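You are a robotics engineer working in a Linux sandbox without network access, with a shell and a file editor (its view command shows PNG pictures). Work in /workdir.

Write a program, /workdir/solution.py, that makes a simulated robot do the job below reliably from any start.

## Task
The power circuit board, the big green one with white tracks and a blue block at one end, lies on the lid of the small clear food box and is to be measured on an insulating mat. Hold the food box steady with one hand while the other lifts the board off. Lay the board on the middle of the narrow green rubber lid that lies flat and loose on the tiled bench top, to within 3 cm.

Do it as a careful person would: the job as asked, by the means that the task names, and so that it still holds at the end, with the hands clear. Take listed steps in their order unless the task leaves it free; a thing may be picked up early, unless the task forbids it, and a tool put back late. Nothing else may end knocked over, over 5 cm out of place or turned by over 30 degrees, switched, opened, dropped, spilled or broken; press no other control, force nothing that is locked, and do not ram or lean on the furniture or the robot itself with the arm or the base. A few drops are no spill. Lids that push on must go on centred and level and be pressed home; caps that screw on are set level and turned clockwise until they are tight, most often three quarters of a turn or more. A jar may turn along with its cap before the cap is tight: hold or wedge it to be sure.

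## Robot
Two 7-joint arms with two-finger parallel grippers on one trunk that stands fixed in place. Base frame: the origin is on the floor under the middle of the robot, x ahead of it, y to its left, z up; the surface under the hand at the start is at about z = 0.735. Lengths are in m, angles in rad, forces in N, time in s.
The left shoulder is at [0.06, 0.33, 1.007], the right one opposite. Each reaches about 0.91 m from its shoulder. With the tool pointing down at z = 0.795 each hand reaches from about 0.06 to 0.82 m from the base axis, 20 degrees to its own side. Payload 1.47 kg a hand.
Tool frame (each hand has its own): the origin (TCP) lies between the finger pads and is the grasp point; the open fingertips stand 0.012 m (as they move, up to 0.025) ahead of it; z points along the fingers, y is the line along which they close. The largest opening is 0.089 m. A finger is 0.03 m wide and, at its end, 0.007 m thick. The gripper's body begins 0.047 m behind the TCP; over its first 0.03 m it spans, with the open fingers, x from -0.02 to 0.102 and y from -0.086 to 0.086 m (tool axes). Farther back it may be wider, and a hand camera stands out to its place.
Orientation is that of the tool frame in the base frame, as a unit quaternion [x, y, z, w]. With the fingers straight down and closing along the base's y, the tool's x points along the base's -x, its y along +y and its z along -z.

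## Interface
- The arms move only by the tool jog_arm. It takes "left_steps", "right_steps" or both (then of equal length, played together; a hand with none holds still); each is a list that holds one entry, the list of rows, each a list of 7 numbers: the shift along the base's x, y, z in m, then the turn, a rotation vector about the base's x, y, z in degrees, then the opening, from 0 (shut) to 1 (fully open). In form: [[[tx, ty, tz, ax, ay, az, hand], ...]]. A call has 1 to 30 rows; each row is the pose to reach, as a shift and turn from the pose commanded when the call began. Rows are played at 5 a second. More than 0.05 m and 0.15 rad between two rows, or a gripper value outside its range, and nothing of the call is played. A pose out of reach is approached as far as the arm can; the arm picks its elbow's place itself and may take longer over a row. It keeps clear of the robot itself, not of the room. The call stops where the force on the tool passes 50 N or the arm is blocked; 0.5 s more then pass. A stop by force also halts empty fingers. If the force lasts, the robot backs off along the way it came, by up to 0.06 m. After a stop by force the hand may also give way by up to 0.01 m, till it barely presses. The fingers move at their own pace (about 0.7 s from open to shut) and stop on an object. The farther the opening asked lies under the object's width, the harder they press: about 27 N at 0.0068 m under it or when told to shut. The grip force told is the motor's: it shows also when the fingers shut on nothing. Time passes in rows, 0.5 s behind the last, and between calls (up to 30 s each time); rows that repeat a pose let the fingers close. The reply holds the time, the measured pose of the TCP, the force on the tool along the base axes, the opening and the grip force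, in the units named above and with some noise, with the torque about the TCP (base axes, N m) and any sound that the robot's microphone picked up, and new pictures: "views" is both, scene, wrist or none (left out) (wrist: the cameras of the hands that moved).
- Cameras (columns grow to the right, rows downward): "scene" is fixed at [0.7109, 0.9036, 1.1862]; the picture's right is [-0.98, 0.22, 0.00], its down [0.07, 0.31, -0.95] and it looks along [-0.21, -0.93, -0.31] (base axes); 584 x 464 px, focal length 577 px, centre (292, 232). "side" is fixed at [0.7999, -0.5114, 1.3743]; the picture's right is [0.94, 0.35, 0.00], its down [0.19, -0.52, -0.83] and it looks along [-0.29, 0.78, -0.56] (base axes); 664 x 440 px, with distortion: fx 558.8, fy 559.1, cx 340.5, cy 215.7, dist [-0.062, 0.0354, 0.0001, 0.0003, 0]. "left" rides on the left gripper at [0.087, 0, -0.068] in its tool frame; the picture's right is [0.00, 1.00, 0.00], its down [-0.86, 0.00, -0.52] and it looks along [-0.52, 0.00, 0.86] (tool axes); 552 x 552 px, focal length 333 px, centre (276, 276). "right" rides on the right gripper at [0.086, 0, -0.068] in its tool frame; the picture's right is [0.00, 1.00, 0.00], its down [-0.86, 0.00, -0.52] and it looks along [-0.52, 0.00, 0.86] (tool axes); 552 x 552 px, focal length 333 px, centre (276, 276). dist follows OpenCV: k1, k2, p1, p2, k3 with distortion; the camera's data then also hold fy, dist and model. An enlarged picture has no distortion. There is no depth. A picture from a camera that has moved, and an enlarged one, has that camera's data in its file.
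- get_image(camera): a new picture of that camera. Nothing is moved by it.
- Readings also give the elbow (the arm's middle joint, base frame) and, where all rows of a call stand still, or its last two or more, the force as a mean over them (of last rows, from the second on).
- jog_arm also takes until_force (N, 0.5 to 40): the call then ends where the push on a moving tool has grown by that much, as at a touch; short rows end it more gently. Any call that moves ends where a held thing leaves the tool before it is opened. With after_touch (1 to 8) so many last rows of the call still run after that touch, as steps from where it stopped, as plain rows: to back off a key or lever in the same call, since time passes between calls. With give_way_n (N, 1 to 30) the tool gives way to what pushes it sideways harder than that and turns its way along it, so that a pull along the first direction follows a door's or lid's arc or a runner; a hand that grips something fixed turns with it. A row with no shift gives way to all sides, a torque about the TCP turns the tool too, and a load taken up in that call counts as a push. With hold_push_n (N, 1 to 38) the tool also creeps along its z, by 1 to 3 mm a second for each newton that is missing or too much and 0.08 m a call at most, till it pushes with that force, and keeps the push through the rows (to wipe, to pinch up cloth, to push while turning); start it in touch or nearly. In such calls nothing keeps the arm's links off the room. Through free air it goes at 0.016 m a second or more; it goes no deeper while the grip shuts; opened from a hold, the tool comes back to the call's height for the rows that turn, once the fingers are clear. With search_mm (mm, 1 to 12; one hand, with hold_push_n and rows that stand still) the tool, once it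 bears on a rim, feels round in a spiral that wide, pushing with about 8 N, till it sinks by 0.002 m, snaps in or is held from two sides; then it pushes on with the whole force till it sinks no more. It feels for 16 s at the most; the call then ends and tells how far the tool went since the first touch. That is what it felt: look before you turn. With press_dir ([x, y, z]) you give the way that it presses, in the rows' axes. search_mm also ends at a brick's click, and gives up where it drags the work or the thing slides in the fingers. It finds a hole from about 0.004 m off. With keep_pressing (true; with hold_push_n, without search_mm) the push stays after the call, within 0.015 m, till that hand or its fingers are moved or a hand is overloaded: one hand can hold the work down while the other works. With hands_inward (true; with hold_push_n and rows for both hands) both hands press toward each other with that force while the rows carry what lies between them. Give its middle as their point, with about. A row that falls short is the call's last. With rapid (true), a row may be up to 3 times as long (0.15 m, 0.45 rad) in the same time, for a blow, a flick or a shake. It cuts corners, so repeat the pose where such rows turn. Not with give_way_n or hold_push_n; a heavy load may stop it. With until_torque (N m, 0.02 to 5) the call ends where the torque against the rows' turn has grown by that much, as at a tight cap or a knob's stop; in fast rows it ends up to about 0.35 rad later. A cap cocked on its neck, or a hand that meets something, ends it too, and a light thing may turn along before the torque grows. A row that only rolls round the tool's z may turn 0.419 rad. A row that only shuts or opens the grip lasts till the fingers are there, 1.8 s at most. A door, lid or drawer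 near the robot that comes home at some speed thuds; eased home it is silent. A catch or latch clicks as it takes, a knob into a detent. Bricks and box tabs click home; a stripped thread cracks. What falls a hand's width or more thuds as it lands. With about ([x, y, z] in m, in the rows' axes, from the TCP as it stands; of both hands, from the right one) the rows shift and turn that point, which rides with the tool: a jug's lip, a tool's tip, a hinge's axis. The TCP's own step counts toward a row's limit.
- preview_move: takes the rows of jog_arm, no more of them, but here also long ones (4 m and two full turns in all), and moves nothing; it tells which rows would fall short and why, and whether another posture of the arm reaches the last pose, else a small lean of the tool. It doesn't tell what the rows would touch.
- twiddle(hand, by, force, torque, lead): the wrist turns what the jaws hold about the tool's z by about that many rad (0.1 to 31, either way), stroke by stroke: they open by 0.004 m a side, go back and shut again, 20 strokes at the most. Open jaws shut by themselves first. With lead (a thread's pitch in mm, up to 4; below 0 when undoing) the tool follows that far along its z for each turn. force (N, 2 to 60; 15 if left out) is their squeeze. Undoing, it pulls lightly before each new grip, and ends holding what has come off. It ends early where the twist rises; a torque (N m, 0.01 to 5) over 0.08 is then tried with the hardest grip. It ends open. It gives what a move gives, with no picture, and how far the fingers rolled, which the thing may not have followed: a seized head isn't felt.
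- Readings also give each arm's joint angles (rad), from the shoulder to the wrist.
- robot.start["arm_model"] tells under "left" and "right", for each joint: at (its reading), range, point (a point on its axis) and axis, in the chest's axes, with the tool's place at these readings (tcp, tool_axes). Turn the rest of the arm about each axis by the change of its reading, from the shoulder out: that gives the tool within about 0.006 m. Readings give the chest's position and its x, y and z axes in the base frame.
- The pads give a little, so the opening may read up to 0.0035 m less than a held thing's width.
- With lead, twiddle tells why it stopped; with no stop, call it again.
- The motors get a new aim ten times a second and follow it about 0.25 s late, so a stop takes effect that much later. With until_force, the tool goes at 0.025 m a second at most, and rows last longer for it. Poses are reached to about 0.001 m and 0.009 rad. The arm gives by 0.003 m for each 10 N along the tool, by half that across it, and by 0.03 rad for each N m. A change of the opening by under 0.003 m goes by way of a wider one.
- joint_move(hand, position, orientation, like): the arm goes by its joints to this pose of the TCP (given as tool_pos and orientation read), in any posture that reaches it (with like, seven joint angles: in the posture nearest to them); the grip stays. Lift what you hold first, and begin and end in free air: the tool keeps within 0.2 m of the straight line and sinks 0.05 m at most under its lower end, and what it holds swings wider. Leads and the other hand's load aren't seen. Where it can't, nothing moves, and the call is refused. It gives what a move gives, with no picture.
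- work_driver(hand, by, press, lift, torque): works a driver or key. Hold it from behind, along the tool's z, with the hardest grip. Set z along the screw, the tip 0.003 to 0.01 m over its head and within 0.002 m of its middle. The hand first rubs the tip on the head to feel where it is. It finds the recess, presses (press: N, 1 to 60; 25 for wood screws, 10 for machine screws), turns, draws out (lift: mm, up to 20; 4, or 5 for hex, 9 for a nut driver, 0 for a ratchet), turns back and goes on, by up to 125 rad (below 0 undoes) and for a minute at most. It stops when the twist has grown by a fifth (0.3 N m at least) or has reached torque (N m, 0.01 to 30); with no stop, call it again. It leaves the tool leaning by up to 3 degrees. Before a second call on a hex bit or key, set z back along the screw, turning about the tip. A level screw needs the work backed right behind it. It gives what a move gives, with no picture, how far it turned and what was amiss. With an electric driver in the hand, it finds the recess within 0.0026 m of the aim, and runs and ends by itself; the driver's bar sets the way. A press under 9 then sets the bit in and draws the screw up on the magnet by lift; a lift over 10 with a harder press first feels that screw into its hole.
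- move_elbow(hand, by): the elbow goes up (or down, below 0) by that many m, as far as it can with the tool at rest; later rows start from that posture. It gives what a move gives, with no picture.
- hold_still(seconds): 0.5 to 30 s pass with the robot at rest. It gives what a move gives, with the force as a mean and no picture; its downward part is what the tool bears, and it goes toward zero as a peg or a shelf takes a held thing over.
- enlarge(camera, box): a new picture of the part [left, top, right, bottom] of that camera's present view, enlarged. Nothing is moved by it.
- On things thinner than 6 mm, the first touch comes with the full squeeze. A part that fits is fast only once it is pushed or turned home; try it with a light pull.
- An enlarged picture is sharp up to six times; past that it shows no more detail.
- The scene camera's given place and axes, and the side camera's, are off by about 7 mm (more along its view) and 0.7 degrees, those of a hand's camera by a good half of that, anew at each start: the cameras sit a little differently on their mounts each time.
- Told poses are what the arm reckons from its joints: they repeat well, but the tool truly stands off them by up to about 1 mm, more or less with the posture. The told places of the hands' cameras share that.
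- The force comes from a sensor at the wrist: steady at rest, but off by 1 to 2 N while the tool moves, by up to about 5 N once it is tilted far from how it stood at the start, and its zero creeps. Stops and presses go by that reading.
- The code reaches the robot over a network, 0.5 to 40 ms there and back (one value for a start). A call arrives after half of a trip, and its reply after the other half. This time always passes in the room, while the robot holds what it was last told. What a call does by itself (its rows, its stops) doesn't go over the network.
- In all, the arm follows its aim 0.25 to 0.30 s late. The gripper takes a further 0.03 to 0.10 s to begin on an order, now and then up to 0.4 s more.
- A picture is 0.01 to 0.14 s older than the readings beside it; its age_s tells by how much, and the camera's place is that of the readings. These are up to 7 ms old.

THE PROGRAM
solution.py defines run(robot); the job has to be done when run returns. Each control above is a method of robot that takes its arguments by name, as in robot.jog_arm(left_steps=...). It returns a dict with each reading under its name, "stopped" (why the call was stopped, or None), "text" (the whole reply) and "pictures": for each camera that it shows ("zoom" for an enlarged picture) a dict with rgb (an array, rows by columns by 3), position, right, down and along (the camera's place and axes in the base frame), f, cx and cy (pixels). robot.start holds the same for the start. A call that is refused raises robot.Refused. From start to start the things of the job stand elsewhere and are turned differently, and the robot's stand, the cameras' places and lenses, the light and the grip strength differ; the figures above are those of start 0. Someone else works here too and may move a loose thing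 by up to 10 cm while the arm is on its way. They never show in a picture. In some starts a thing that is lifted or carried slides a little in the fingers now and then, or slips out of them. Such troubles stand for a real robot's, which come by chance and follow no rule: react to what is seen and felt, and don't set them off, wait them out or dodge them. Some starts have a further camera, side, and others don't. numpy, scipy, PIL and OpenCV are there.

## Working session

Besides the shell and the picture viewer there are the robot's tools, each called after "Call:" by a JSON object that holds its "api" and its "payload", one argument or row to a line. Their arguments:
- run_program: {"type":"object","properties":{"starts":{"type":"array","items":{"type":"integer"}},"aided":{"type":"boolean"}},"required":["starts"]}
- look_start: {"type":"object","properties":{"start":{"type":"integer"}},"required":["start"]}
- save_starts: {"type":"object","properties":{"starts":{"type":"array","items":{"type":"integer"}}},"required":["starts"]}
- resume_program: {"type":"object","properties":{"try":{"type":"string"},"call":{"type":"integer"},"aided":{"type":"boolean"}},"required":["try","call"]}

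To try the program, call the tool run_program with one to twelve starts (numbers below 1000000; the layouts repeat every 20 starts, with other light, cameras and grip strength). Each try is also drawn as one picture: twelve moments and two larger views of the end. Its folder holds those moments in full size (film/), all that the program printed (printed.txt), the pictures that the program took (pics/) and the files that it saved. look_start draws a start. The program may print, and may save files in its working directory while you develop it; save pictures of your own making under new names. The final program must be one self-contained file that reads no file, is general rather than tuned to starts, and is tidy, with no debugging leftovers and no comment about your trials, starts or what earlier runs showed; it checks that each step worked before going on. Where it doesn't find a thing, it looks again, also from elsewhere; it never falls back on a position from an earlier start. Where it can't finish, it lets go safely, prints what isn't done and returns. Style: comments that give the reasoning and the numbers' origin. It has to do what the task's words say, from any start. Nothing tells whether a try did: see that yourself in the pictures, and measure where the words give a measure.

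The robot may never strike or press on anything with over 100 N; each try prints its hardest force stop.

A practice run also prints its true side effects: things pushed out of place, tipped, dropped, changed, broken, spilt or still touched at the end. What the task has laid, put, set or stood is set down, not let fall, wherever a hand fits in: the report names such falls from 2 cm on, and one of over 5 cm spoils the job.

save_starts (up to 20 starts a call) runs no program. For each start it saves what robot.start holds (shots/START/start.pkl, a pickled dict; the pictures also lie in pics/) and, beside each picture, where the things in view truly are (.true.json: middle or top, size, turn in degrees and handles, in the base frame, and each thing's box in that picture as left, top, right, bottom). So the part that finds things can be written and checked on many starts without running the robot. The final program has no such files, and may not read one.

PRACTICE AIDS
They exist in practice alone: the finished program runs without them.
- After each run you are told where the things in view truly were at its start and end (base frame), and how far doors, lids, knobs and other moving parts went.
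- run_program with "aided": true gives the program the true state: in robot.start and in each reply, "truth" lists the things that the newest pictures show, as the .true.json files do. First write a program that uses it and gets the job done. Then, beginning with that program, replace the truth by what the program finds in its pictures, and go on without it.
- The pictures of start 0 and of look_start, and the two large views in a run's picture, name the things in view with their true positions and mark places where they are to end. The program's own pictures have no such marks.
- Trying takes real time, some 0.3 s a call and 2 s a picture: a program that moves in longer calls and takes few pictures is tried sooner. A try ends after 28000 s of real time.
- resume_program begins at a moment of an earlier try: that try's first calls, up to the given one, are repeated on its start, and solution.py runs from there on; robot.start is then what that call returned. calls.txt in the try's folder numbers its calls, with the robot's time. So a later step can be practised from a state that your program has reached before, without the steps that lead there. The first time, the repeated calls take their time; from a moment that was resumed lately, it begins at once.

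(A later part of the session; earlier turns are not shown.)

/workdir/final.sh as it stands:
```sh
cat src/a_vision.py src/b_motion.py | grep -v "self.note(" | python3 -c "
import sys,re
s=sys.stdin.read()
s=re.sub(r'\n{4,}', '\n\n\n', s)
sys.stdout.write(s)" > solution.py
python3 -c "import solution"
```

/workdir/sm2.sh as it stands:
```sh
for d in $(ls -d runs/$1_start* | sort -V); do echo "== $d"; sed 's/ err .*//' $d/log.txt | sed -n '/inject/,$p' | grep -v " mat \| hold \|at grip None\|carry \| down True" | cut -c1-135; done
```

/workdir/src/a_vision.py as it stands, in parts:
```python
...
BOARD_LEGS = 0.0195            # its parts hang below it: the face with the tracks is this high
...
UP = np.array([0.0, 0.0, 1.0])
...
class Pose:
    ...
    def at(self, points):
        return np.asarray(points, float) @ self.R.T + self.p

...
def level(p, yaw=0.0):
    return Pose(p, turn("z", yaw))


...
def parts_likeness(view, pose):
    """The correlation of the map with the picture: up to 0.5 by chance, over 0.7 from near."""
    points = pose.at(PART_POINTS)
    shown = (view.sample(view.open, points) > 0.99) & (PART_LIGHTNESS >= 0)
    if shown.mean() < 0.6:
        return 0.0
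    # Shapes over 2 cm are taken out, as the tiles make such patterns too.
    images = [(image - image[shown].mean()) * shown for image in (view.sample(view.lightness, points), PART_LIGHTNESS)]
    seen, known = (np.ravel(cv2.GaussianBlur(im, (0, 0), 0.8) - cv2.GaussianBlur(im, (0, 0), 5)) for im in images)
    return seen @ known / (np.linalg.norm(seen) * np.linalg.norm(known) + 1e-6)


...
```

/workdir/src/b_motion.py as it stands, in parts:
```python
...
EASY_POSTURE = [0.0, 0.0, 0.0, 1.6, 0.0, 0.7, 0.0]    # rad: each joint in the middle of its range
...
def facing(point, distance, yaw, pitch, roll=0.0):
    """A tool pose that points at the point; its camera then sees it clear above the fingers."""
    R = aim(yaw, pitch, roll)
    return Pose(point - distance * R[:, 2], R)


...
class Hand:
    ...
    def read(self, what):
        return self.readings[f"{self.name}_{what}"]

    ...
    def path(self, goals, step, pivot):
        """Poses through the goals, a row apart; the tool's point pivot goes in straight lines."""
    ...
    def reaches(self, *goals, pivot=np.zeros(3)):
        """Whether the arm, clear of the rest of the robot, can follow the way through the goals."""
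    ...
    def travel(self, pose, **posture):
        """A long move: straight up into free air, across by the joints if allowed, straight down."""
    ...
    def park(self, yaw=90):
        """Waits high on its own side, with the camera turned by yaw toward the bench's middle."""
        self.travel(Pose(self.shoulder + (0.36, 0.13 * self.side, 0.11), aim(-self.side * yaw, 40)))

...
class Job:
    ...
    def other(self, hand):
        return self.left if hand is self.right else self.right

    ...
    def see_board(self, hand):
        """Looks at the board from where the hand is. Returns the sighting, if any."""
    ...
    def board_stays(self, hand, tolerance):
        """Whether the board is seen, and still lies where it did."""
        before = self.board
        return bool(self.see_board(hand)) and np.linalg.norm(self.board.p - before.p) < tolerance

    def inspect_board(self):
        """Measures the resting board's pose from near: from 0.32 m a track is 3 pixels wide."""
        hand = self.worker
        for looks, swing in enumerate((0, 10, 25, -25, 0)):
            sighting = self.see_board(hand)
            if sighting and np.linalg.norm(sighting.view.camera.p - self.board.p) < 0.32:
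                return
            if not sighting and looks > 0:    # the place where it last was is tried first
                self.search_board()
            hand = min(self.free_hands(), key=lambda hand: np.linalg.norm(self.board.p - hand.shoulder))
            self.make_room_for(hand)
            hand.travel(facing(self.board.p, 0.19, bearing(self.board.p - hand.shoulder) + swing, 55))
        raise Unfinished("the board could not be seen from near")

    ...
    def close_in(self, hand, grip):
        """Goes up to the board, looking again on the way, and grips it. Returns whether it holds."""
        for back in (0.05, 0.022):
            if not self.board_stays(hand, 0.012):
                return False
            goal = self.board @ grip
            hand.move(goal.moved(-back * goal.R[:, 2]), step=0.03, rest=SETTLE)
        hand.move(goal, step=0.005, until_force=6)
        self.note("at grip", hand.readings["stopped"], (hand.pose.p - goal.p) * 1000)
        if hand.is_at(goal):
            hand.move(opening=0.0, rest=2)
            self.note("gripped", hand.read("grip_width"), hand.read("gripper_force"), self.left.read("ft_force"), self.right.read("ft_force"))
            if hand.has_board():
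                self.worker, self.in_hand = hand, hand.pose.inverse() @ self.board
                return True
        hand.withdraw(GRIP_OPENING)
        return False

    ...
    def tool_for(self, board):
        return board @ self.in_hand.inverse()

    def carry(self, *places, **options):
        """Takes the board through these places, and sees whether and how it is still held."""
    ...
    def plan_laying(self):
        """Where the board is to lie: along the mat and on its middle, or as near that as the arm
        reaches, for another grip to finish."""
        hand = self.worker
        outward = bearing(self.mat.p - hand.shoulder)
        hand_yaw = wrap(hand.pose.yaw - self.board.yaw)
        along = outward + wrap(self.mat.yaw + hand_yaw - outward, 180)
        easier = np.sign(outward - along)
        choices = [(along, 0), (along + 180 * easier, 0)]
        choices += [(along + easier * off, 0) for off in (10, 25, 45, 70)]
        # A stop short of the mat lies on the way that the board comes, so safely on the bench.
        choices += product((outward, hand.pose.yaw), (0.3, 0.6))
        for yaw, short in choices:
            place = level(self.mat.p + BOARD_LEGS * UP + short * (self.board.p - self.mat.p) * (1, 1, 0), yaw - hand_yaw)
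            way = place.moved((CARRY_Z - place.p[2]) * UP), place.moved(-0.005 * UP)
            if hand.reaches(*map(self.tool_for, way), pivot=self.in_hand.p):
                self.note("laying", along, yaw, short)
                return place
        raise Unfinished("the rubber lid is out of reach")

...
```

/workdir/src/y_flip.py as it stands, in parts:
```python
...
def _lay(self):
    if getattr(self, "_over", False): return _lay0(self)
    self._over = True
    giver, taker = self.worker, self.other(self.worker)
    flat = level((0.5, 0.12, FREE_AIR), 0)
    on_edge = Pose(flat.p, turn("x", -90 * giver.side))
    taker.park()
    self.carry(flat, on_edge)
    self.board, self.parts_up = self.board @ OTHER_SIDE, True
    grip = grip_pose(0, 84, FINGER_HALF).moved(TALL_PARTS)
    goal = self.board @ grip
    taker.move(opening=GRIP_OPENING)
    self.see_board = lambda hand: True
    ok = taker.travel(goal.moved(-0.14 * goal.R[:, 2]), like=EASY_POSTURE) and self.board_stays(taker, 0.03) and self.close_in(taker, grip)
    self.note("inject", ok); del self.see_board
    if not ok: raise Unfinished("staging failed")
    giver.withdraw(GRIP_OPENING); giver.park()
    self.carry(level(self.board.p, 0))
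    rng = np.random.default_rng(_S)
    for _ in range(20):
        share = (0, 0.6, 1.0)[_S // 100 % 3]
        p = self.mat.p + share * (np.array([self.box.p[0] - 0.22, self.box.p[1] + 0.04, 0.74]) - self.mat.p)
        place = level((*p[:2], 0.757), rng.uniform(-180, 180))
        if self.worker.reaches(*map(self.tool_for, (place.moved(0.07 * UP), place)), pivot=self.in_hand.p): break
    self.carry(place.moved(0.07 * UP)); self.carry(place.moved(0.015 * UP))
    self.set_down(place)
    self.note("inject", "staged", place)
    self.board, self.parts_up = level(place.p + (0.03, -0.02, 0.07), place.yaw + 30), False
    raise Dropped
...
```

View /workdir/v/a.png

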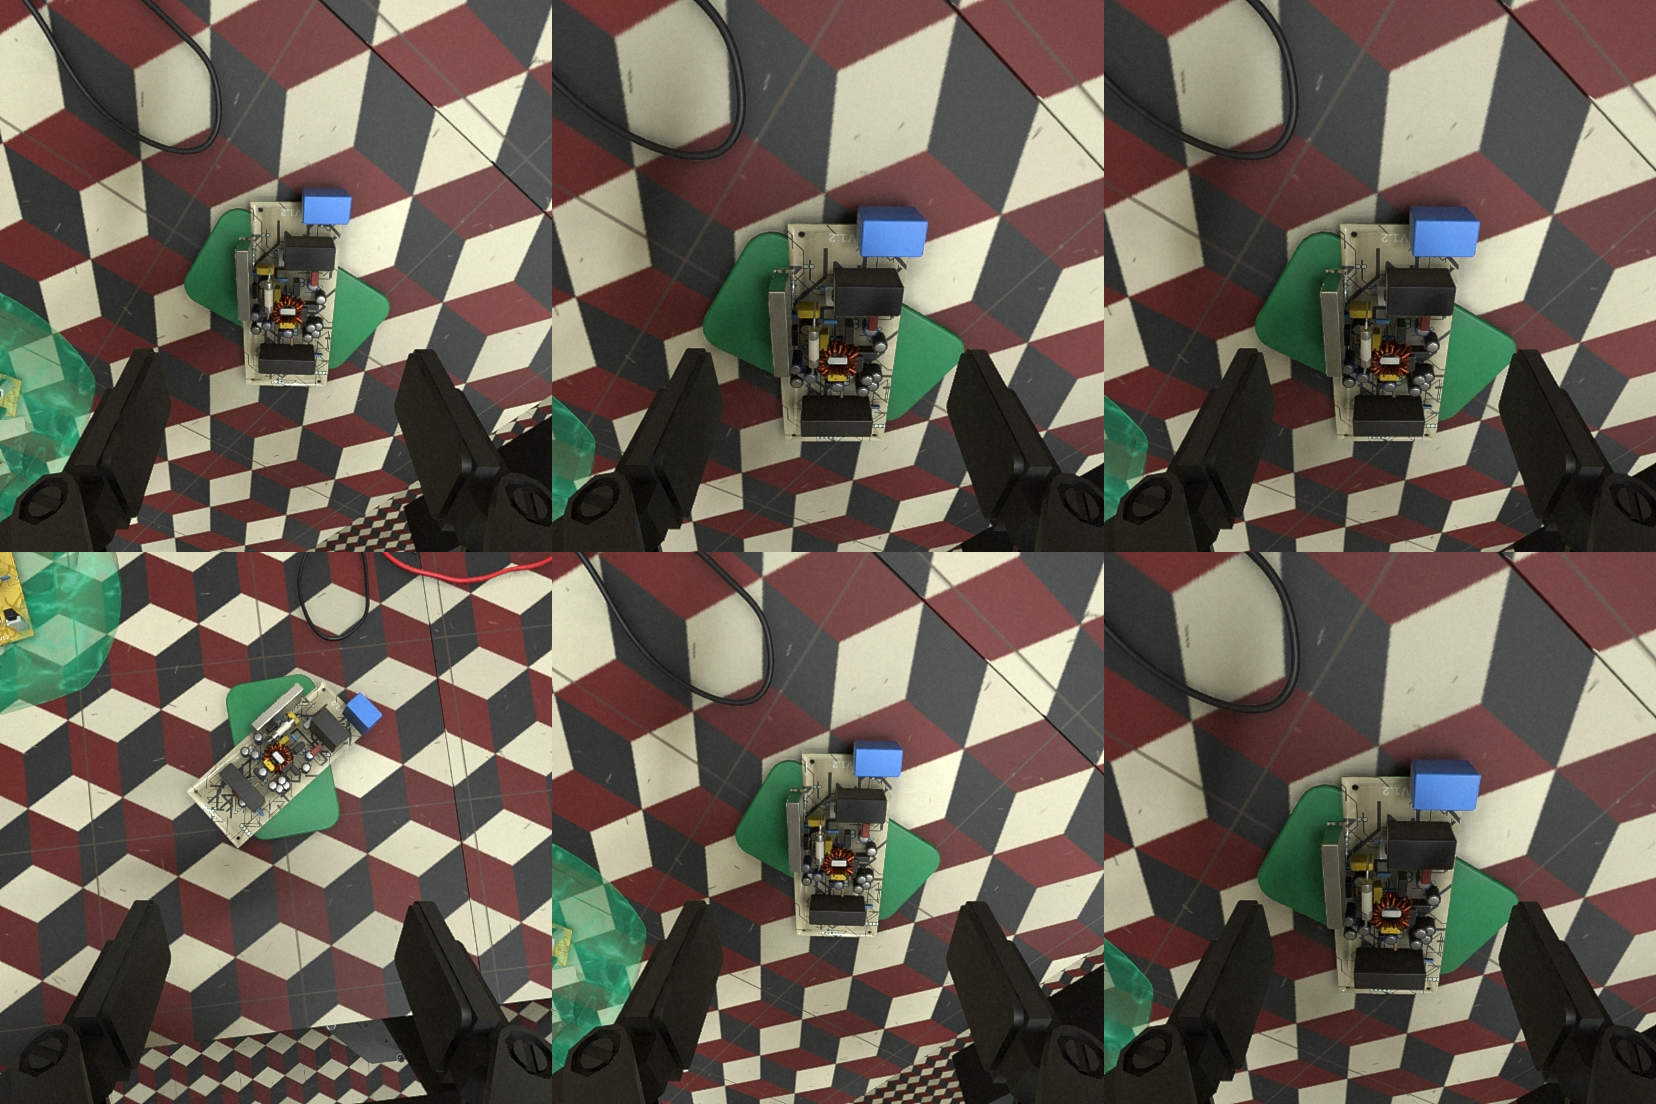

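```bash
cd /workdir && cp src/b_motion.py src/b_motion.bak3 && cp src/a_vision.py src/a_vision.bak3 && python3 - <<'E'
p='src/b_motion.py'; s=open(p).read()
def rep(a,b):
    global s
    assert s.count(a)==1,a
    s=s.replace(a,b)
rep('''        """Measures the resting board's pose from near: from 0.32 m a track is 3 pixels wide."""
        hand = self.worker
        for looks, swing in enumerate((0, 10, 25, -25, 0)):
            sighting = self.see_board(hand)
            if sighting and np.linalg.norm(sighting.view.camera.p - self.board.p) < 0.32:
                return
''','''        """Measures the resting board's pose from near: from 0.32 m a track is 3 pixels wide.

        An overturned board is measured from above, as its parts hide each other from aside.
        """
        hand = self.worker
        for looks, swing in enumerate((0, 10, 25, -25, 0)):
            sighting = self.see_board(hand)
            if sighting:
                sight = sighting.view.camera.p - self.board.p
                if np.linalg.norm(sight) < 0.32 and (not self.parts_up or np.linalg.norm(sight[:2]) < 0.06):
                    return
''')
rep('''        """Goes up to the board, looking again on the way, and grips it. Returns whether it holds."""
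        for back in (0.05, 0.022):
            if not self.board_stays(hand, 0.012):
                return False
''','''        """Goes up to the board, looking at its tracks on the way, and grips it. Returns whether it holds."""
        for back in (0.05, 0.022):
            if not (self.parts_up or self.board_stays(hand, 0.012)):
                return False
''')
rep('''        taker.park()
        if giver.reaches(*map(self.tool_for, (flat, on_edge)), pivot=self.in_hand.p):
            self.carry(flat, on_edge)
''','''        taker.park()
        if not giver.reaches(*map(self.tool_for, (flat, on_edge)), pivot=self.in_hand.p):
            giver.travel(self.tool_for(flat), like=EASY_POSTURE)
            self.carry()
        if giver.reaches(*map(self.tool_for, (flat, on_edge)), pivot=self.in_hand.p):
            self.carry(flat, on_edge)
''')
open(p,'w').write(s)
E
python3 - <<'E'
import sys; sys.path.insert(0,'/workdir')
exec(open('/workdir/src/a_vision.py').read()+open('/workdir/src/b_motion.py').read())
P=facing(np.zeros(3),0.19,0,55)
print(P.at((0.087,0,-0.068)))
E
cat src/a_vision.py src/b_motion.py src/z_dev.py src/y_flip.py > solution.py; python3 -c "import ast;ast.parse(open('solution.py').read())"
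```

```text
[-7.67164927e-02  1.06544272e-17  2.61242377e-01]
```

```bash
cd /workdir && python3 - <<'E'
p='src/b_motion.py'; s=open(p).read()
def rep(a,b):
    global s
    assert s.count(a)==1,a
    s=s.replace(a,b)
rep('''        An overturned board is measured from above, as its parts hide each other from aside.
''','''        An overturned board is measured from within 22 degrees of upright, or its parts hide each other.
''')
rep('''                sight = sighting.view.camera.p - self.board.p
                if np.linalg.norm(sight) < 0.32 and (not self.parts_up or np.linalg.norm(sight[:2]) < 0.06):
                    return
''','''                sight = sighting.view.camera.p - self.board.p
                if np.linalg.norm(sight) < 0.32 and not (self.parts_up and np.hypot(*sight[:2]) > 0.4 * sight[2]):
                    return
''')
open(p,'w').write(s)
E
cat src/a_vision.py src/b_motion.py src/z_dev.py src/y_flip.py > solution.py; python3 -c "import ast;ast.parse(open('solution.py').read())"
```

```text
(no output)
```

Call:
{"api": "run_program", "payload": {
  "starts": [20101,20202,20304,20407],
  "aided": true
}}

```text
start 20101: the program ran to its end; ended at 158 s after 134 calls; force stops 0; side effects: none; picture: runs/023_start20101/film.png
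truly, at the start (base frame, m): small food box middle [0.855, 0.056, 0.797], turned -112.0 degrees; power circuit board middle [0.844, 0.061, 0.829], turned -77.0 degrees; spare green lid middle [0.496, 0.272, 0.737], turned 4.0 degrees; soldering gun plug middle [0.568, -0.075, 0.773], turned -99.0 degrees; black clip lead middle [0.719, 0.142, 0.752]; power strip switch middle [0.599, -0.08, 0.765], turned to 12.0 degrees (shut -12.0, open 12.0); key scrap board middle [0.675, 0.505, 0.746], turned -80.0 degrees; red clip lead middle [0.717, 0.128, 0.75]; yellow scrap board middle [0.698, 0.528, 0.758], turned -58.0 degrees; soldering gun cord middle [0.629, -0.071, 0.758]; long nose pliers middle [0.829, 0.319, 0.785], turned -98.0 degrees; crocodile clip middle [0.77, 0.112, 0.782], turned -40.0 degrees; red clip jaw middle [0.769, 0.113, 0.787], turned to -0.0 degrees (shut 0.0, open 28.0); long nose pliers handle middle [0.815, 0.34, 0.785], turned to 0.0 degrees (shut 0.0, open 32.0); black multimeter lead middle [0.803, 0.206, 0.776]; black clip jaw middle [0.784, 0.128, 0.787], turned to -0.0 degrees (shut 0.0, open 28.0)
truly, at the end (base frame, m): small food box middle [0.852, 0.056, 0.797], turned -112.0 degrees; power circuit board middle [0.496, 0.273, 0.751], turned -86.0 degrees; spare green lid middle [0.496, 0.272, 0.737], turned 4.0 degrees; soldering gun plug middle [0.568, -0.075, 0.773], turned -99.0 degrees; power strip switch middle [0.599, -0.08, 0.765], turned to 12.0 degrees (shut -12.0, open 12.0); red clip lead middle [0.717, 0.128, 0.75]; black clip lead middle [0.719, 0.142, 0.752]; soldering gun cord middle [0.629, -0.071, 0.758]; red multimeter probe middle [0.72, 0.065, 0.739], turned 70.0 degrees; crocodile clip middle [0.77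, 0.112, 0.782], turned -40.0 degrees; red clip jaw middle [0.769, 0.113, 0.787], turned to -0.0 degrees (shut 0.0, open 28.0); power strip middle [0.647, -0.087, 0.748], turned -99.0 degrees; crocodile clip middle [0.785, 0.128, 0.782], turned 10.0 degrees; black clip jaw middle [0.784, 0.128, 0.787], turned to -0.0 degrees (shut 0.0, open 28.0); black multimeter lead middle [0.803, 0.206, 0.776]; black multimeter probe middle [0.829, 0.178, 0.784], turned 1.0 degrees
truly, parts that move: power strip switch turns from -12 (shut) to 12 (open) degrees: 12 at the start, 12 to 12 on the way, 12 at the end; red clip jaw turns from 0 (shut) to 28 (open) degrees: -0 at the start, -0 to -0 on the way, -0 at the end; long nose pliers handle turns from 0 (shut) to 32 (open) degrees: 0 at the start, 0 to 0 on the way, 0 at the end; black clip jaw turns from 0 (shut) to 28 (open) degrees: -0 at the start, -0 to -0 on the way, -0 at the end; front stand clip turns from 0 (shut) to 28 (open) degrees: -0 at the start, -0 to -0 on the way, -0 at the end; soldering gun trigger slides from 0 (shut) to 4 (open) mm: -0 at the start, -0 to -0 on the way, -0 at the end; combination pliers handle turns from 0 (shut) to 32 (open) degrees: -0 at the start, -0 to -0 on the way, -0 at the end
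The board slipped out of the fingers; it is picked up again.
Done: the board lies on the middle of the rubber lid.

start 20202: the program ran to its end; ended at 156 s after 134 calls; force stops 0; side effects: none; picture: runs/023_start20202/film.png
truly, at the start (base frame, m): small food box middle [0.805, 0.056, 0.797], turned -112.0 degrees; power circuit board middle [0.794, 0.061, 0.829], turned -77.0 degrees; spare green lid middle [0.472, 0.11, 0.737], turned -7.0 degrees; soldering gun plug middle [0.518, -0.075, 0.773], turned -99.0 degrees; power strip switch middle [0.549, -0.08, 0.765], turned to 12.0 degrees (shut -12.0, open 12.0); soldering gun cord middle [0.579, -0.071, 0.758]; power strip middle [0.597, -0.087, 0.748], turned -99.0 degrees; red analogue probe middle [0.731, -0.116, 0.784], turned -161.0 degrees; steel wire middle [0.747, -0.15, 0.782], turned -90.0 degrees; red multimeter probe middle [0.67, 0.065, 0.739], turned 70.0 degrees; steel cap middle [0.691, -0.227, 0.743], turned -90.0 degrees; black clip lead middle [0.669, 0.142, 0.752]; black analogue probe middle [0.753, -0.022, 0.784], turned 122.0 degrees; thermostat middle [0.74, -0.236, 0.79], turned -55.0 degrees; red clip lead middle [0.667, 0.128, 0.75]; paper scrap middle [0.766, -0.031, 0.78], its own corners [[0.731, -0.018, 0.78], [0.744, -0.061, 0.78], [0.802, -0.044, 0.78], [0.789, -0.001, 0.78]], 100% lying open
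truly, at the end (base frame, m): small food box middle [0.805, 0.055, 0.797], turned -112.0 degrees; power circuit board middle [0.474, 0.109, 0.751], turned -97.0 degrees; spare green lid middle [0.472, 0.11, 0.737], turned -7.0 degrees; soldering gun plug middle [0.518, -0.075, 0.773], turned -99.0 degrees; power strip switch middle [0.549, -0.08, 0.765], turned to 12.0 degrees (shut -12.0, open 12.0); soldering gun cord middle [0.579, -0.071, 0.758]; power strip middle [0.597, -0.087, 0.748], turned -99.0 degrees; red multimeter probe middle [0.67, 0.065, 0.739], turned 70.0 degrees; red clip lead middle [0.667, 0.128, 0.75]; black clip lead middle [0.669, 0.142, 0.752]; red clip jaw middle [0.719, 0.113, 0.787], turned to -0.0 degrees (shut 0.0, open 28.0); crocodile clip middle [0.72, 0.112, 0.782], turned -40.0 degrees; crocodile clip middle [0.735, 0.128, 0.782], turned 10.0 degrees; black clip jaw middle [0.734, 0.128, 0.787], turned to -0.0 degrees (shut 0.0, open 28.0); black analogue probe middle [0.753, -0.022, 0.784], turned 122.0 degrees; red analogue probe middle [0.731, -0.116, 0.784], turned -161.0 degrees
truly, parts that move: power strip switch turns from -12 (shut) to 12 (open) degrees: 12 at the start, 12 to 12 on the way, 12 at the end; red clip jaw turns from 0 (shut) to 28 (open) degrees: -0 at the start, -0 to -0 on the way, -0 at the end; black clip jaw turns from 0 (shut) to 28 (open) degrees: -0 at the start, -0 to -0 on the way, -0 at the end; front stand clip turns from 0 (shut) to 28 (open) degrees: -0 at the start, -0 to -0 on the way, -0 at the end; soldering gun trigger slides from 0 (shut) to 4 (open) mm: -0 at the start, -0 to -0 on the way, -0 at the end; combination pliers handle turns from 0 (shut) to 32 (open) degrees: -0 at the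 start, -0 to -0 on the way, -0 at the end; long nose pliers handle turns from 0 (shut) to 32 (open) degrees: 0 at the start, 0 to 0 on the way, 0 at the end
The board slipped out of the fingers; it is picked up again.
Done: the board lies on the middle of the rubber lid.

start 20304: the program ran to its end; ended at 156 s after 132 calls; force stops 0; side effects: none; picture: runs/023_start20304/film.png
truly, at the start (base frame, m): small food box middle [0.805, 0.056, 0.797], turned -112.0 degrees; power circuit board middle [0.794, 0.061, 0.829], turned -77.0 degrees; spare green lid middle [0.365, 0.212, 0.737], turned -166.0 degrees; soldering gun plug middle [0.518, -0.075, 0.773], turned -99.0 degrees; power strip switch middle [0.549, -0.08, 0.765], turned to 12.0 degrees (shut -12.0, open 12.0); soldering gun cord middle [0.579, -0.071, 0.758]; power strip middle [0.597, -0.087, 0.748], turned -99.0 degrees; black clip lead middle [0.669, 0.142, 0.752]; red clip lead middle [0.667, 0.128, 0.75]; red clip jaw middle [0.719, 0.113, 0.787], turned to -0.0 degrees (shut 0.0, open 28.0); crocodile clip middle [0.72, 0.112, 0.782], turned -40.0 degrees
truly, at the end (base frame, m): small food box middle [0.806, 0.055, 0.797], turned -112.0 degrees; power circuit board middle [0.364, 0.215, 0.751], turned -76.0 degrees; spare green lid middle [0.365, 0.212, 0.737], turned -166.0 degrees; soldering gun plug middle [0.518, -0.075, 0.773], turned -99.0 degrees; power strip switch middle [0.549, -0.08, 0.765], turned to 12.0 degrees (shut -12.0, open 12.0); soldering gun cord middle [0.579, -0.071, 0.758]; power strip middle [0.597, -0.087, 0.748], turned -99.0 degrees; red clip lead middle [0.667, 0.128, 0.75]; black clip lead middle [0.669, 0.142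, 0.752]; red multimeter probe middle [0.67, 0.065, 0.739], turned 70.0 degrees; crocodile clip middle [0.72, 0.112, 0.782], turned -40.0 degrees; red clip jaw middle [0.719, 0.113, 0.787], turned to -0.0 degrees (shut 0.0, open 28.0); green carrier bag middle [0.608, 0.587, 0.762]; crocodile clip middle [0.735, 0.128, 0.782], turned 10.0 degrees; black clip jaw middle [0.734, 0.128, 0.787], turned to -0.0 degrees (shut 0.0, open 28.0); key scrap board middle [0.625, 0.505, 0.746], turned -80.0 degrees
truly, parts that move: power strip switch turns from -12 (shut) to 12 (open) degrees: 12 at the start, 12 to 12 on the way, 12 at the end; red clip jaw turns from 0 (shut) to 28 (open) degrees: -0 at the start, -0 to -0 on the way, -0 at the end; black clip jaw turns from 0 (shut) to 28 (open) degrees: -0 at the start, -0 to -0 on the way, -0 at the end; front stand clip turns from 0 (shut) to 28 (open) degrees: -0 at the start, -0 to -0 on the way, -0 at the end; soldering gun trigger slides from 0 (shut) to 4 (open) mm: -0 at the start, -0 to -0 on the way, -0 at the end; combination pliers handle turns from 0 (shut) to 32 (open) degrees: -0 at the start, -0 to -0 on the way, -0 at the end; long nose pliers handle turns from 0 (shut) to 32 (open) degrees: 0 at the start, 0 to 0 on the way, 0 at the end
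The board slipped out of the fingers; it is picked up again.
Done: the board lies on the middle of the rubber lid.

start 20407: the program ran to its end; ended at 171 s after 131 calls; force stops 0; side effects: none; picture: runs/023_start20407/film.png
truly, at the start (base frame, m): small food box middle [0.805, 0.056, 0.797], turned -112.0 degrees; power circuit board middle [0.794, 0.061, 0.829], turned -77.0 degrees; spare green lid middle [0.383, 0.268, 0.737], turned 126.0 degrees; soldering gun plug middle [0.518, -0.075, 0.773], turned -99.0 degrees; power strip switch middle [0.549, -0.08, 0.765], turned to 12.0 degrees (shut -12.0, open 12.0); soldering gun cord middle [0.579, -0.071, 0.758]; power strip middle [0.597, -0.087, 0.748], turned -99.0 degrees; red analogue probe middle [0.731, -0.116, 0.784], turned -161.0 degrees; key scrap board middle [0.625, 0.505, 0.746], turned -80.0 degrees; steel wire middle [0.747, -0.15, 0.782], turned -90.0 degrees; black analogue probe middle [0.753, -0.022, 0.784], turned 122.0 degrees; yellow scrap board middle [0.648, 0.528, 0.758], turned -58.0 degrees; red multimeter probe middle [0.67, 0.065, 0.739], turned 70.0 degrees; paper scrap middle [0.766, -0.031, 0.78], its own corners [[0.731, -0.018, 0.78], [0.744, -0.061, 0.78], [0.802, -0.044, 0.78], [0.789, -0.001, 0.78]], 100% lying open; thermostat middle [0.74, -0.236, 0.79], turned -55.0 degrees; long nose pliers handle middle [0.765, 0.34, 0.785], turned to 0.0 degrees (shut 0.0, open 32.0)
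truly, at the end (base frame, m): small food box middle [0.805, 0.056, 0.797], turned -113.0 degrees; power circuit board middle [0.384, 0.266, 0.751], turned -144.0 degrees; spare green lid middle [0.383, 0.267, 0.737], turned 126.0 degrees; soldering gun plug middle [0.518, -0.075, 0.773], turned -99.0 degrees; power strip switch middle [0.549, -0.08, 0.765], turned to 12.0 degrees (shut -12.0, open 12.0); soldering gun cord middle [0.579, -0.071, 0.758]; red clip lead middle [0.667, 0.128, 0.75]; black clip lead middle [0.669, 0.142, 0.752]; red multimeter probe middle [0.67, 0.065, 0.739], turned 70.0 degrees; green carrier bag middle [0.608, 0.587, 0.762]; power strip middle [0.597, -0.087, 0.748], turned -99.0 degrees; key scrap board middle [0.625, 0.505, 0.746], turned -80.0 degrees; yellow scrap board middle [0.648, 0.528, 0.758], turned -58.0 degrees; crocodile clip middle [0.72, 0.112, 0.782], turned -40.0 degrees; red clip jaw middle [0.719, 0.113, 0.787], turned to -0.0 degrees (shut 0.0, open 28.0); crocodile clip middle [0.735, 0.128, 0.782], turned 10.0 degrees
truly, parts that move: power strip switch turns from -12 (shut) to 12 (open) degrees: 12 at the start, 12 to 12 on the way, 12 at the end; long nose pliers handle turns from 0 (shut) to 32 (open) degrees: 0 at the start, 0 to 0 on the way, 0 at the end; cooker power key slides from 0 (shut) to 2 (open) mm: -0 at the start, -0 to -0 on the way, -0 at the end; cooker lock key slides from 0 (shut) to 1 (open) mm: -0 at the start, -0 to -0 on the way, -0 at the end; red clip jaw turns from 0 (shut) to 28 (open) degrees: -0 at the start, -0 to -0 on the way, -0 at the end; black clip jaw turns from 0 (shut) to 28 (open) degrees: -0 at the start, -0 to -0 on the way, -0 at the end; front stand clip turns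 from 0 (shut) to 28 (open) degrees: -0 at the start, -0 to -0 on the way, -0 at the end; soldering gun trigger slides from 0 (shut) to 4 (open) mm: -0 at the start, -0 to -0 on the way, -0 at the end
The board slipped out of the fingers; it is picked up again.
Done: the board lies on the middle of the rubber lid.
```

```bash
cd /workdir && sh sm2.sh 023 | head -90
```

```text
== runs/023_start20101
81.9 inject True
101.8 inject staged (0.496 0.272 0.757 y-54 t0.0)
101.8 DROPPED (0.526 0.252 0.827 y-24 t0.0)
108.4 board (0.497 0.273 0.758 y-54 t2.3)
108.4 grip left -54.19 84.97 84 [38.   2.7  8.4] True
119.8 gripped 0.0595 27.4 [0.3, 0.4, -0.1] [0.4, 0.1, -0.2]
137.9 gripped 0.064 27.5 [-0.3, 1.5, -1.7] [-0.2, 0.0, 0.0]
137.9 joints [-0.2  0.6 -0.3  2.   1.4  1.9 -1.1] [ 0.1  0.8  0.9  1.8  2.5  0.7 -1.7] [ 25.5  38.4 122.5] [ 29.6 -27.2 117.9]
146.7 turned right False (0.497 0.251 0.920 y1 t1.1)
146.7 laying 3.376 3.376 0
158.0 check (0.498 0.271 0.761 y4 t0.1)
== runs/023_start20202
85.1 inject True
105.0 inject staged (0.539 0.101 0.757 y-50 t0.0)
105.0 DROPPED (0.569 0.081 0.827 y-20 t0.0)
110.8 board (0.541 0.100 0.759 y-50 t1.8)
110.8 grip left -50.46 85.41 84 [38.   2.7  8.4] True
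120.8 gripped 0.0591 21.1 [0.1, 0.3, 0.1] [1.7, -0.1, 0.0]
137.6 gripped 0.0639 20.9 [-0.1, 0.5, -0.5] [2.0, 1.0, 0.1]
137.6 joints [ 0.1  0.4 -0.2  2.2  1.6  1.6 -1.1] [ 2.4 -1.2 -1.8  2.3  2.3  0.4 -2.1] [ 23.   31.9 125.1] [ 30.  -48.  109.9]
146.8 turned right False (0.470 0.089 0.921 y-0 t0.9)
146.8 laying -7.426 -7.426 0
156.2 check (0.472 0.108 0.761 y-8 t0.1)
== runs/023_start20304
82.9 inject True
102.7 inject staged (0.586 0.096 0.757 y-35 t0.0)
102.7 DROPPED (0.616 0.076 0.827 y-5 t0.0)
108.9 board (0.587 0.097 0.756 y-35 t2.2)
108.9 grip left -34.8 84.48 84 [38.   2.7  8.4] True
119.1 gripped 0.0595 27.4 [0.2, 0.0, 0.0] [1.1, 0.3, 0.6]
136.8 gripped 0.0639 27.8 [-0.4, -0.1, -1.7] [2.2, 0.3, 1.3]
136.8 joints [ 0.1  0.5 -0.5  2.2  1.4  1.8 -1.1] [-0.1  0.6  0.9  2.2  2.6  0.8 -1.7] [ 23.3  34.  124.9] [ 26.1 -30.4 122.5]
146.1 turned right False (0.449 0.196 0.920 y-1 t0.3)
146.1 laying 14.04 14.04 0
156.0 check (0.366 0.214 0.760 y14 t0.1)
== runs/023_start20407
84.2 inject True
105.9 inject staged (0.383 0.268 0.757 y134 t0.0)
105.9 DROPPED (0.413 0.248 0.827 y164 t0.0)
114.7 board (0.381 0.267 0.757 y134 t3.0)
114.7 grip left -45.98 81.1 84 [42.   2.7  8.4] True
125.6 gripped 0.0635 28 [-0.2, 0.0, 0.3] [0.6, -0.1, 0.2]
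145.1 gripped 0.0641 27.6 [0.2, 0.4, -0.7] [0.6, -0.3, 0.4]
145.1 joints [-0.5  0.8 -0.   2.1 -2.  -1.7  1.7] [-0.1  1.6  1.3  2.  -0.4 -0.8  0.4] [ 27.7  45.2 116.9] [ 35.5 -29.9  98.4]
157.8 turned right False (0.449 0.251 0.923 y177 t0.2)
157.8 laying 125.4 125.4 0
170.6 check (0.383 0.266 0.762 y-54 t0.6)
```

View /workdir/runs/023_start20407/film.png

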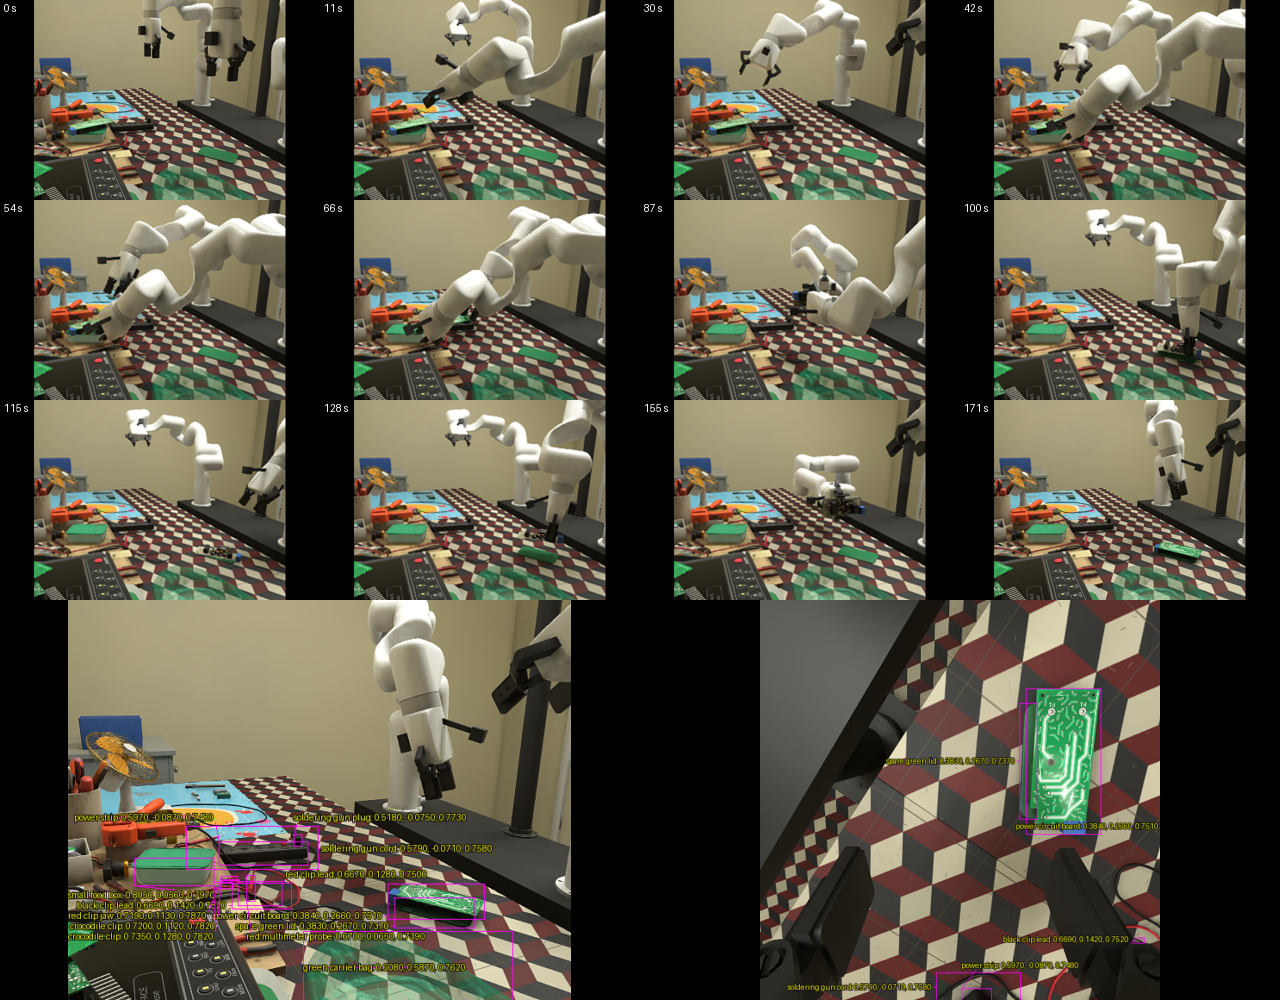

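```bash
cd /workdir && sh final.sh && awk 'length>120{print FILENAME": "FNR": "length}' solution.py; wc -l solution.py; grep -n "note\|truth\|open(\|pickle\|trial\|start [0-9]" solution.py; python3 -m pyflakes solution.py 2>&1 | head; python3 - <<'E'
import ast,collections,re
s=open('/workdir/solution.py').read()
t=ast.parse(s)
names=set()
for n in ast.walk(t):
    if isinstance(n,(ast.FunctionDef,ast.ClassDef)): names.add(n.name)
    if isinstance(n,ast.Name) and isinstance(n.ctx,ast.Store): names.add(n.id)
    if isinstance(n,ast.alias): names.add(n.asname or n.name)
for n in sorted(names):
    if len(re.findall(r'\b'+n+r'\b',s))<2: print('unused',n)
E
sed -n '/def inspect_board/,/def look_past/p;/def close_in/,/def let_go_of_board/p;/def turn_over/,/laying the board down/p;/def let_go(self/,$p' solution.py
```

```text
solution.py: 1103: 121
1191 solution.py
python3.13: No module named pyflakes
unused __matmul__
    def inspect_board(self):
        """Measures the resting board's pose from near: from 0.32 m a track is 3 pixels wide.

        An overturned board is measured from within 22 degrees of upright, or its parts hide each other.
        """
        hand = self.worker
        for looks, swing in enumerate((0, 10, 25, -25, 0)):
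            sighting = self.see_board(hand)
            if sighting:
                sight = sighting.view.camera.p - self.board.p
                if np.linalg.norm(sight) < 0.32 and not (self.parts_up and np.hypot(*sight[:2]) > 0.4 * sight[2]):
                    return
            if not sighting and looks > 0:    # the place where it last was is tried first
                self.search_board()
            hand = min(self.free_hands(), key=lambda hand: np.linalg.norm(self.board.p - hand.shoulder))
            self.make_room_for(hand)
            hand.travel(facing(self.board.p, 0.19, bearing(self.board.p - hand.shoulder) + swing, 55))
        raise Unfinished("the board could not be seen from near")

    def look_past_board(self, hand):
    def close_in(self, hand, grip):
        """Goes up to the board, looking at its tracks on the way, and grips it. Returns whether it holds."""
        for back in (0.05, 0.022):
            if not (self.parts_up or self.board_stays(hand, 0.012)):
                return False
            goal = self.board @ grip
            hand.move(goal.moved(-back * goal.R[:, 2]), step=0.03, rest=SETTLE)
        hand.move(goal, step=0.005, until_force=6)
        if hand.is_at(goal):
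            hand.move(opening=0.0, rest=2)
            if hand.has_board():
                self.worker, self.in_hand = hand, hand.pose.inverse() @ self.board
                return True
        hand.withdraw(GRIP_OPENING)
        return False

    def let_go_of_board(self):
    def turn_over(self):
        """Brings the tracks of an overturned board up again, to be measured: one hand holds it on
        edge over the free bench by the mat, and the other takes it from the far side."""
        giver, taker = self.worker, self.other(self.worker)
        end = 180 * round(wrap(giver.pose.yaw - self.board.yaw) / 180)
        # Both hands' cameras point ahead; nearer than 0.45 m their wrists would crowd the trunk.
        flat = level((max(self.mat.p[0], 0.45), self.mat.p[1], FREE_AIR), end)
        on_edge = Pose(flat.p, turn("x", -90 * giver.side) @ flat.R)
        grip = grip_pose(end, 72, FINGER_HALF - 0.01 * heading(end)[0])    # 2 cm clear of the giver's fingers
        taker.park()
        if not giver.reaches(*map(self.tool_for, (flat, on_edge)), pivot=self.in_hand.p):
            giver.travel(self.tool_for(flat), like=EASY_POSTURE)
            self.carry()
        if giver.reaches(*map(self.tool_for, (flat, on_edge)), pivot=self.in_hand.p):
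            self.carry(flat, on_edge)
            self.board, self.parts_up = self.board @ OTHER_SIDE, False
            goal = self.board @ grip
            taker.move(opening=GRIP_OPENING)
            if not (taker.travel(goal.moved(-0.14 * goal.R[:, 2]), like=EASY_POSTURE)
                    and self.board_stays(taker, 0.03) and self.close_in(taker, grip)):
                self.board, self.parts_up = giver.pose @ self.in_hand, True
            self.other(self.worker).withdraw(GRIP_OPENING)
            self.make_room_for(self.worker)
            self.carry(level(self.board.p, self.board.yaw))
        if self.parts_up:
            print("The board could not be turned back; it is laid down with its parts up.")

    # ----- laying the board down -----
    def let_go(self):
        """Leaves both hands empty: a board that is still gripped is set down where it is."""
        with suppress(Dropped, Unfinished, self.robot.Refused):
            if self.in_hand:
                self.set_down(level((*self.board.p[:2], BENCH_Z + BOARD_LEGS), self.board.yaw))
        with suppress(self.robot.Refused):
            if self.in_hand:
                self.let_go_of_board()
            self.let_go_of_box()


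def run(robot):
    job = Job(robot)
    try:
        job.work()
        print("Done: the board lies on the middle of the rubber lid.")
    except (Unfinished, robot.Refused) as reason:
        job.let_go()
        print(f"Not done: {reason}. The board has still to be laid on the middle of the rubber lid.")
```

```bash
cd /workdir && python3 - <<'E'
def edit(p,pairs):
    s=open(p).read()
    for a,b in pairs:
        assert s.count(a)==1,a
        s=s.replace(a,b)
    open(p,'w').write(s)
edit('src/b_motion.py',[
("            if not sighting and looks > 0:    # the place","            elif looks > 0:    # the place"),
('''            place = level(self.mat.p + BOARD_LEGS * UP + short * (self.board.p - self.mat.p) * (1, 1, 0), yaw - hand_yaw)
''','''            spot = self.mat.p + short * (self.board.p - self.mat.p) * (1, 1, 0)
            place = level(spot + BOARD_LEGS * UP, yaw - hand_yaw)
'''),
('''        if not giver.reaches(*map(self.tool_for, (flat, on_edge)), pivot=self.in_hand.p):
            giver.travel(''','''        if not giver.reaches(*map(self.tool_for, (flat, on_edge)), pivot=self.in_hand.p):
            # The grip on the bench may have left a joint near its end, with no play for the roll.
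            giver.travel('''),
])
edit('src/a_vision.py',[("up to 0.5 by chance, over 0.7 from near.","up to 0.5 by chance, over 0.7 from above.")])
E
sh final.sh && awk 'length>120{print FILENAME": "FNR": "length}' solution.py; cp solution.py final_v2.py; md5sum solution.py
```

```text
d07d2e3feee652c54f05a24c20ae24af  solution.py
```

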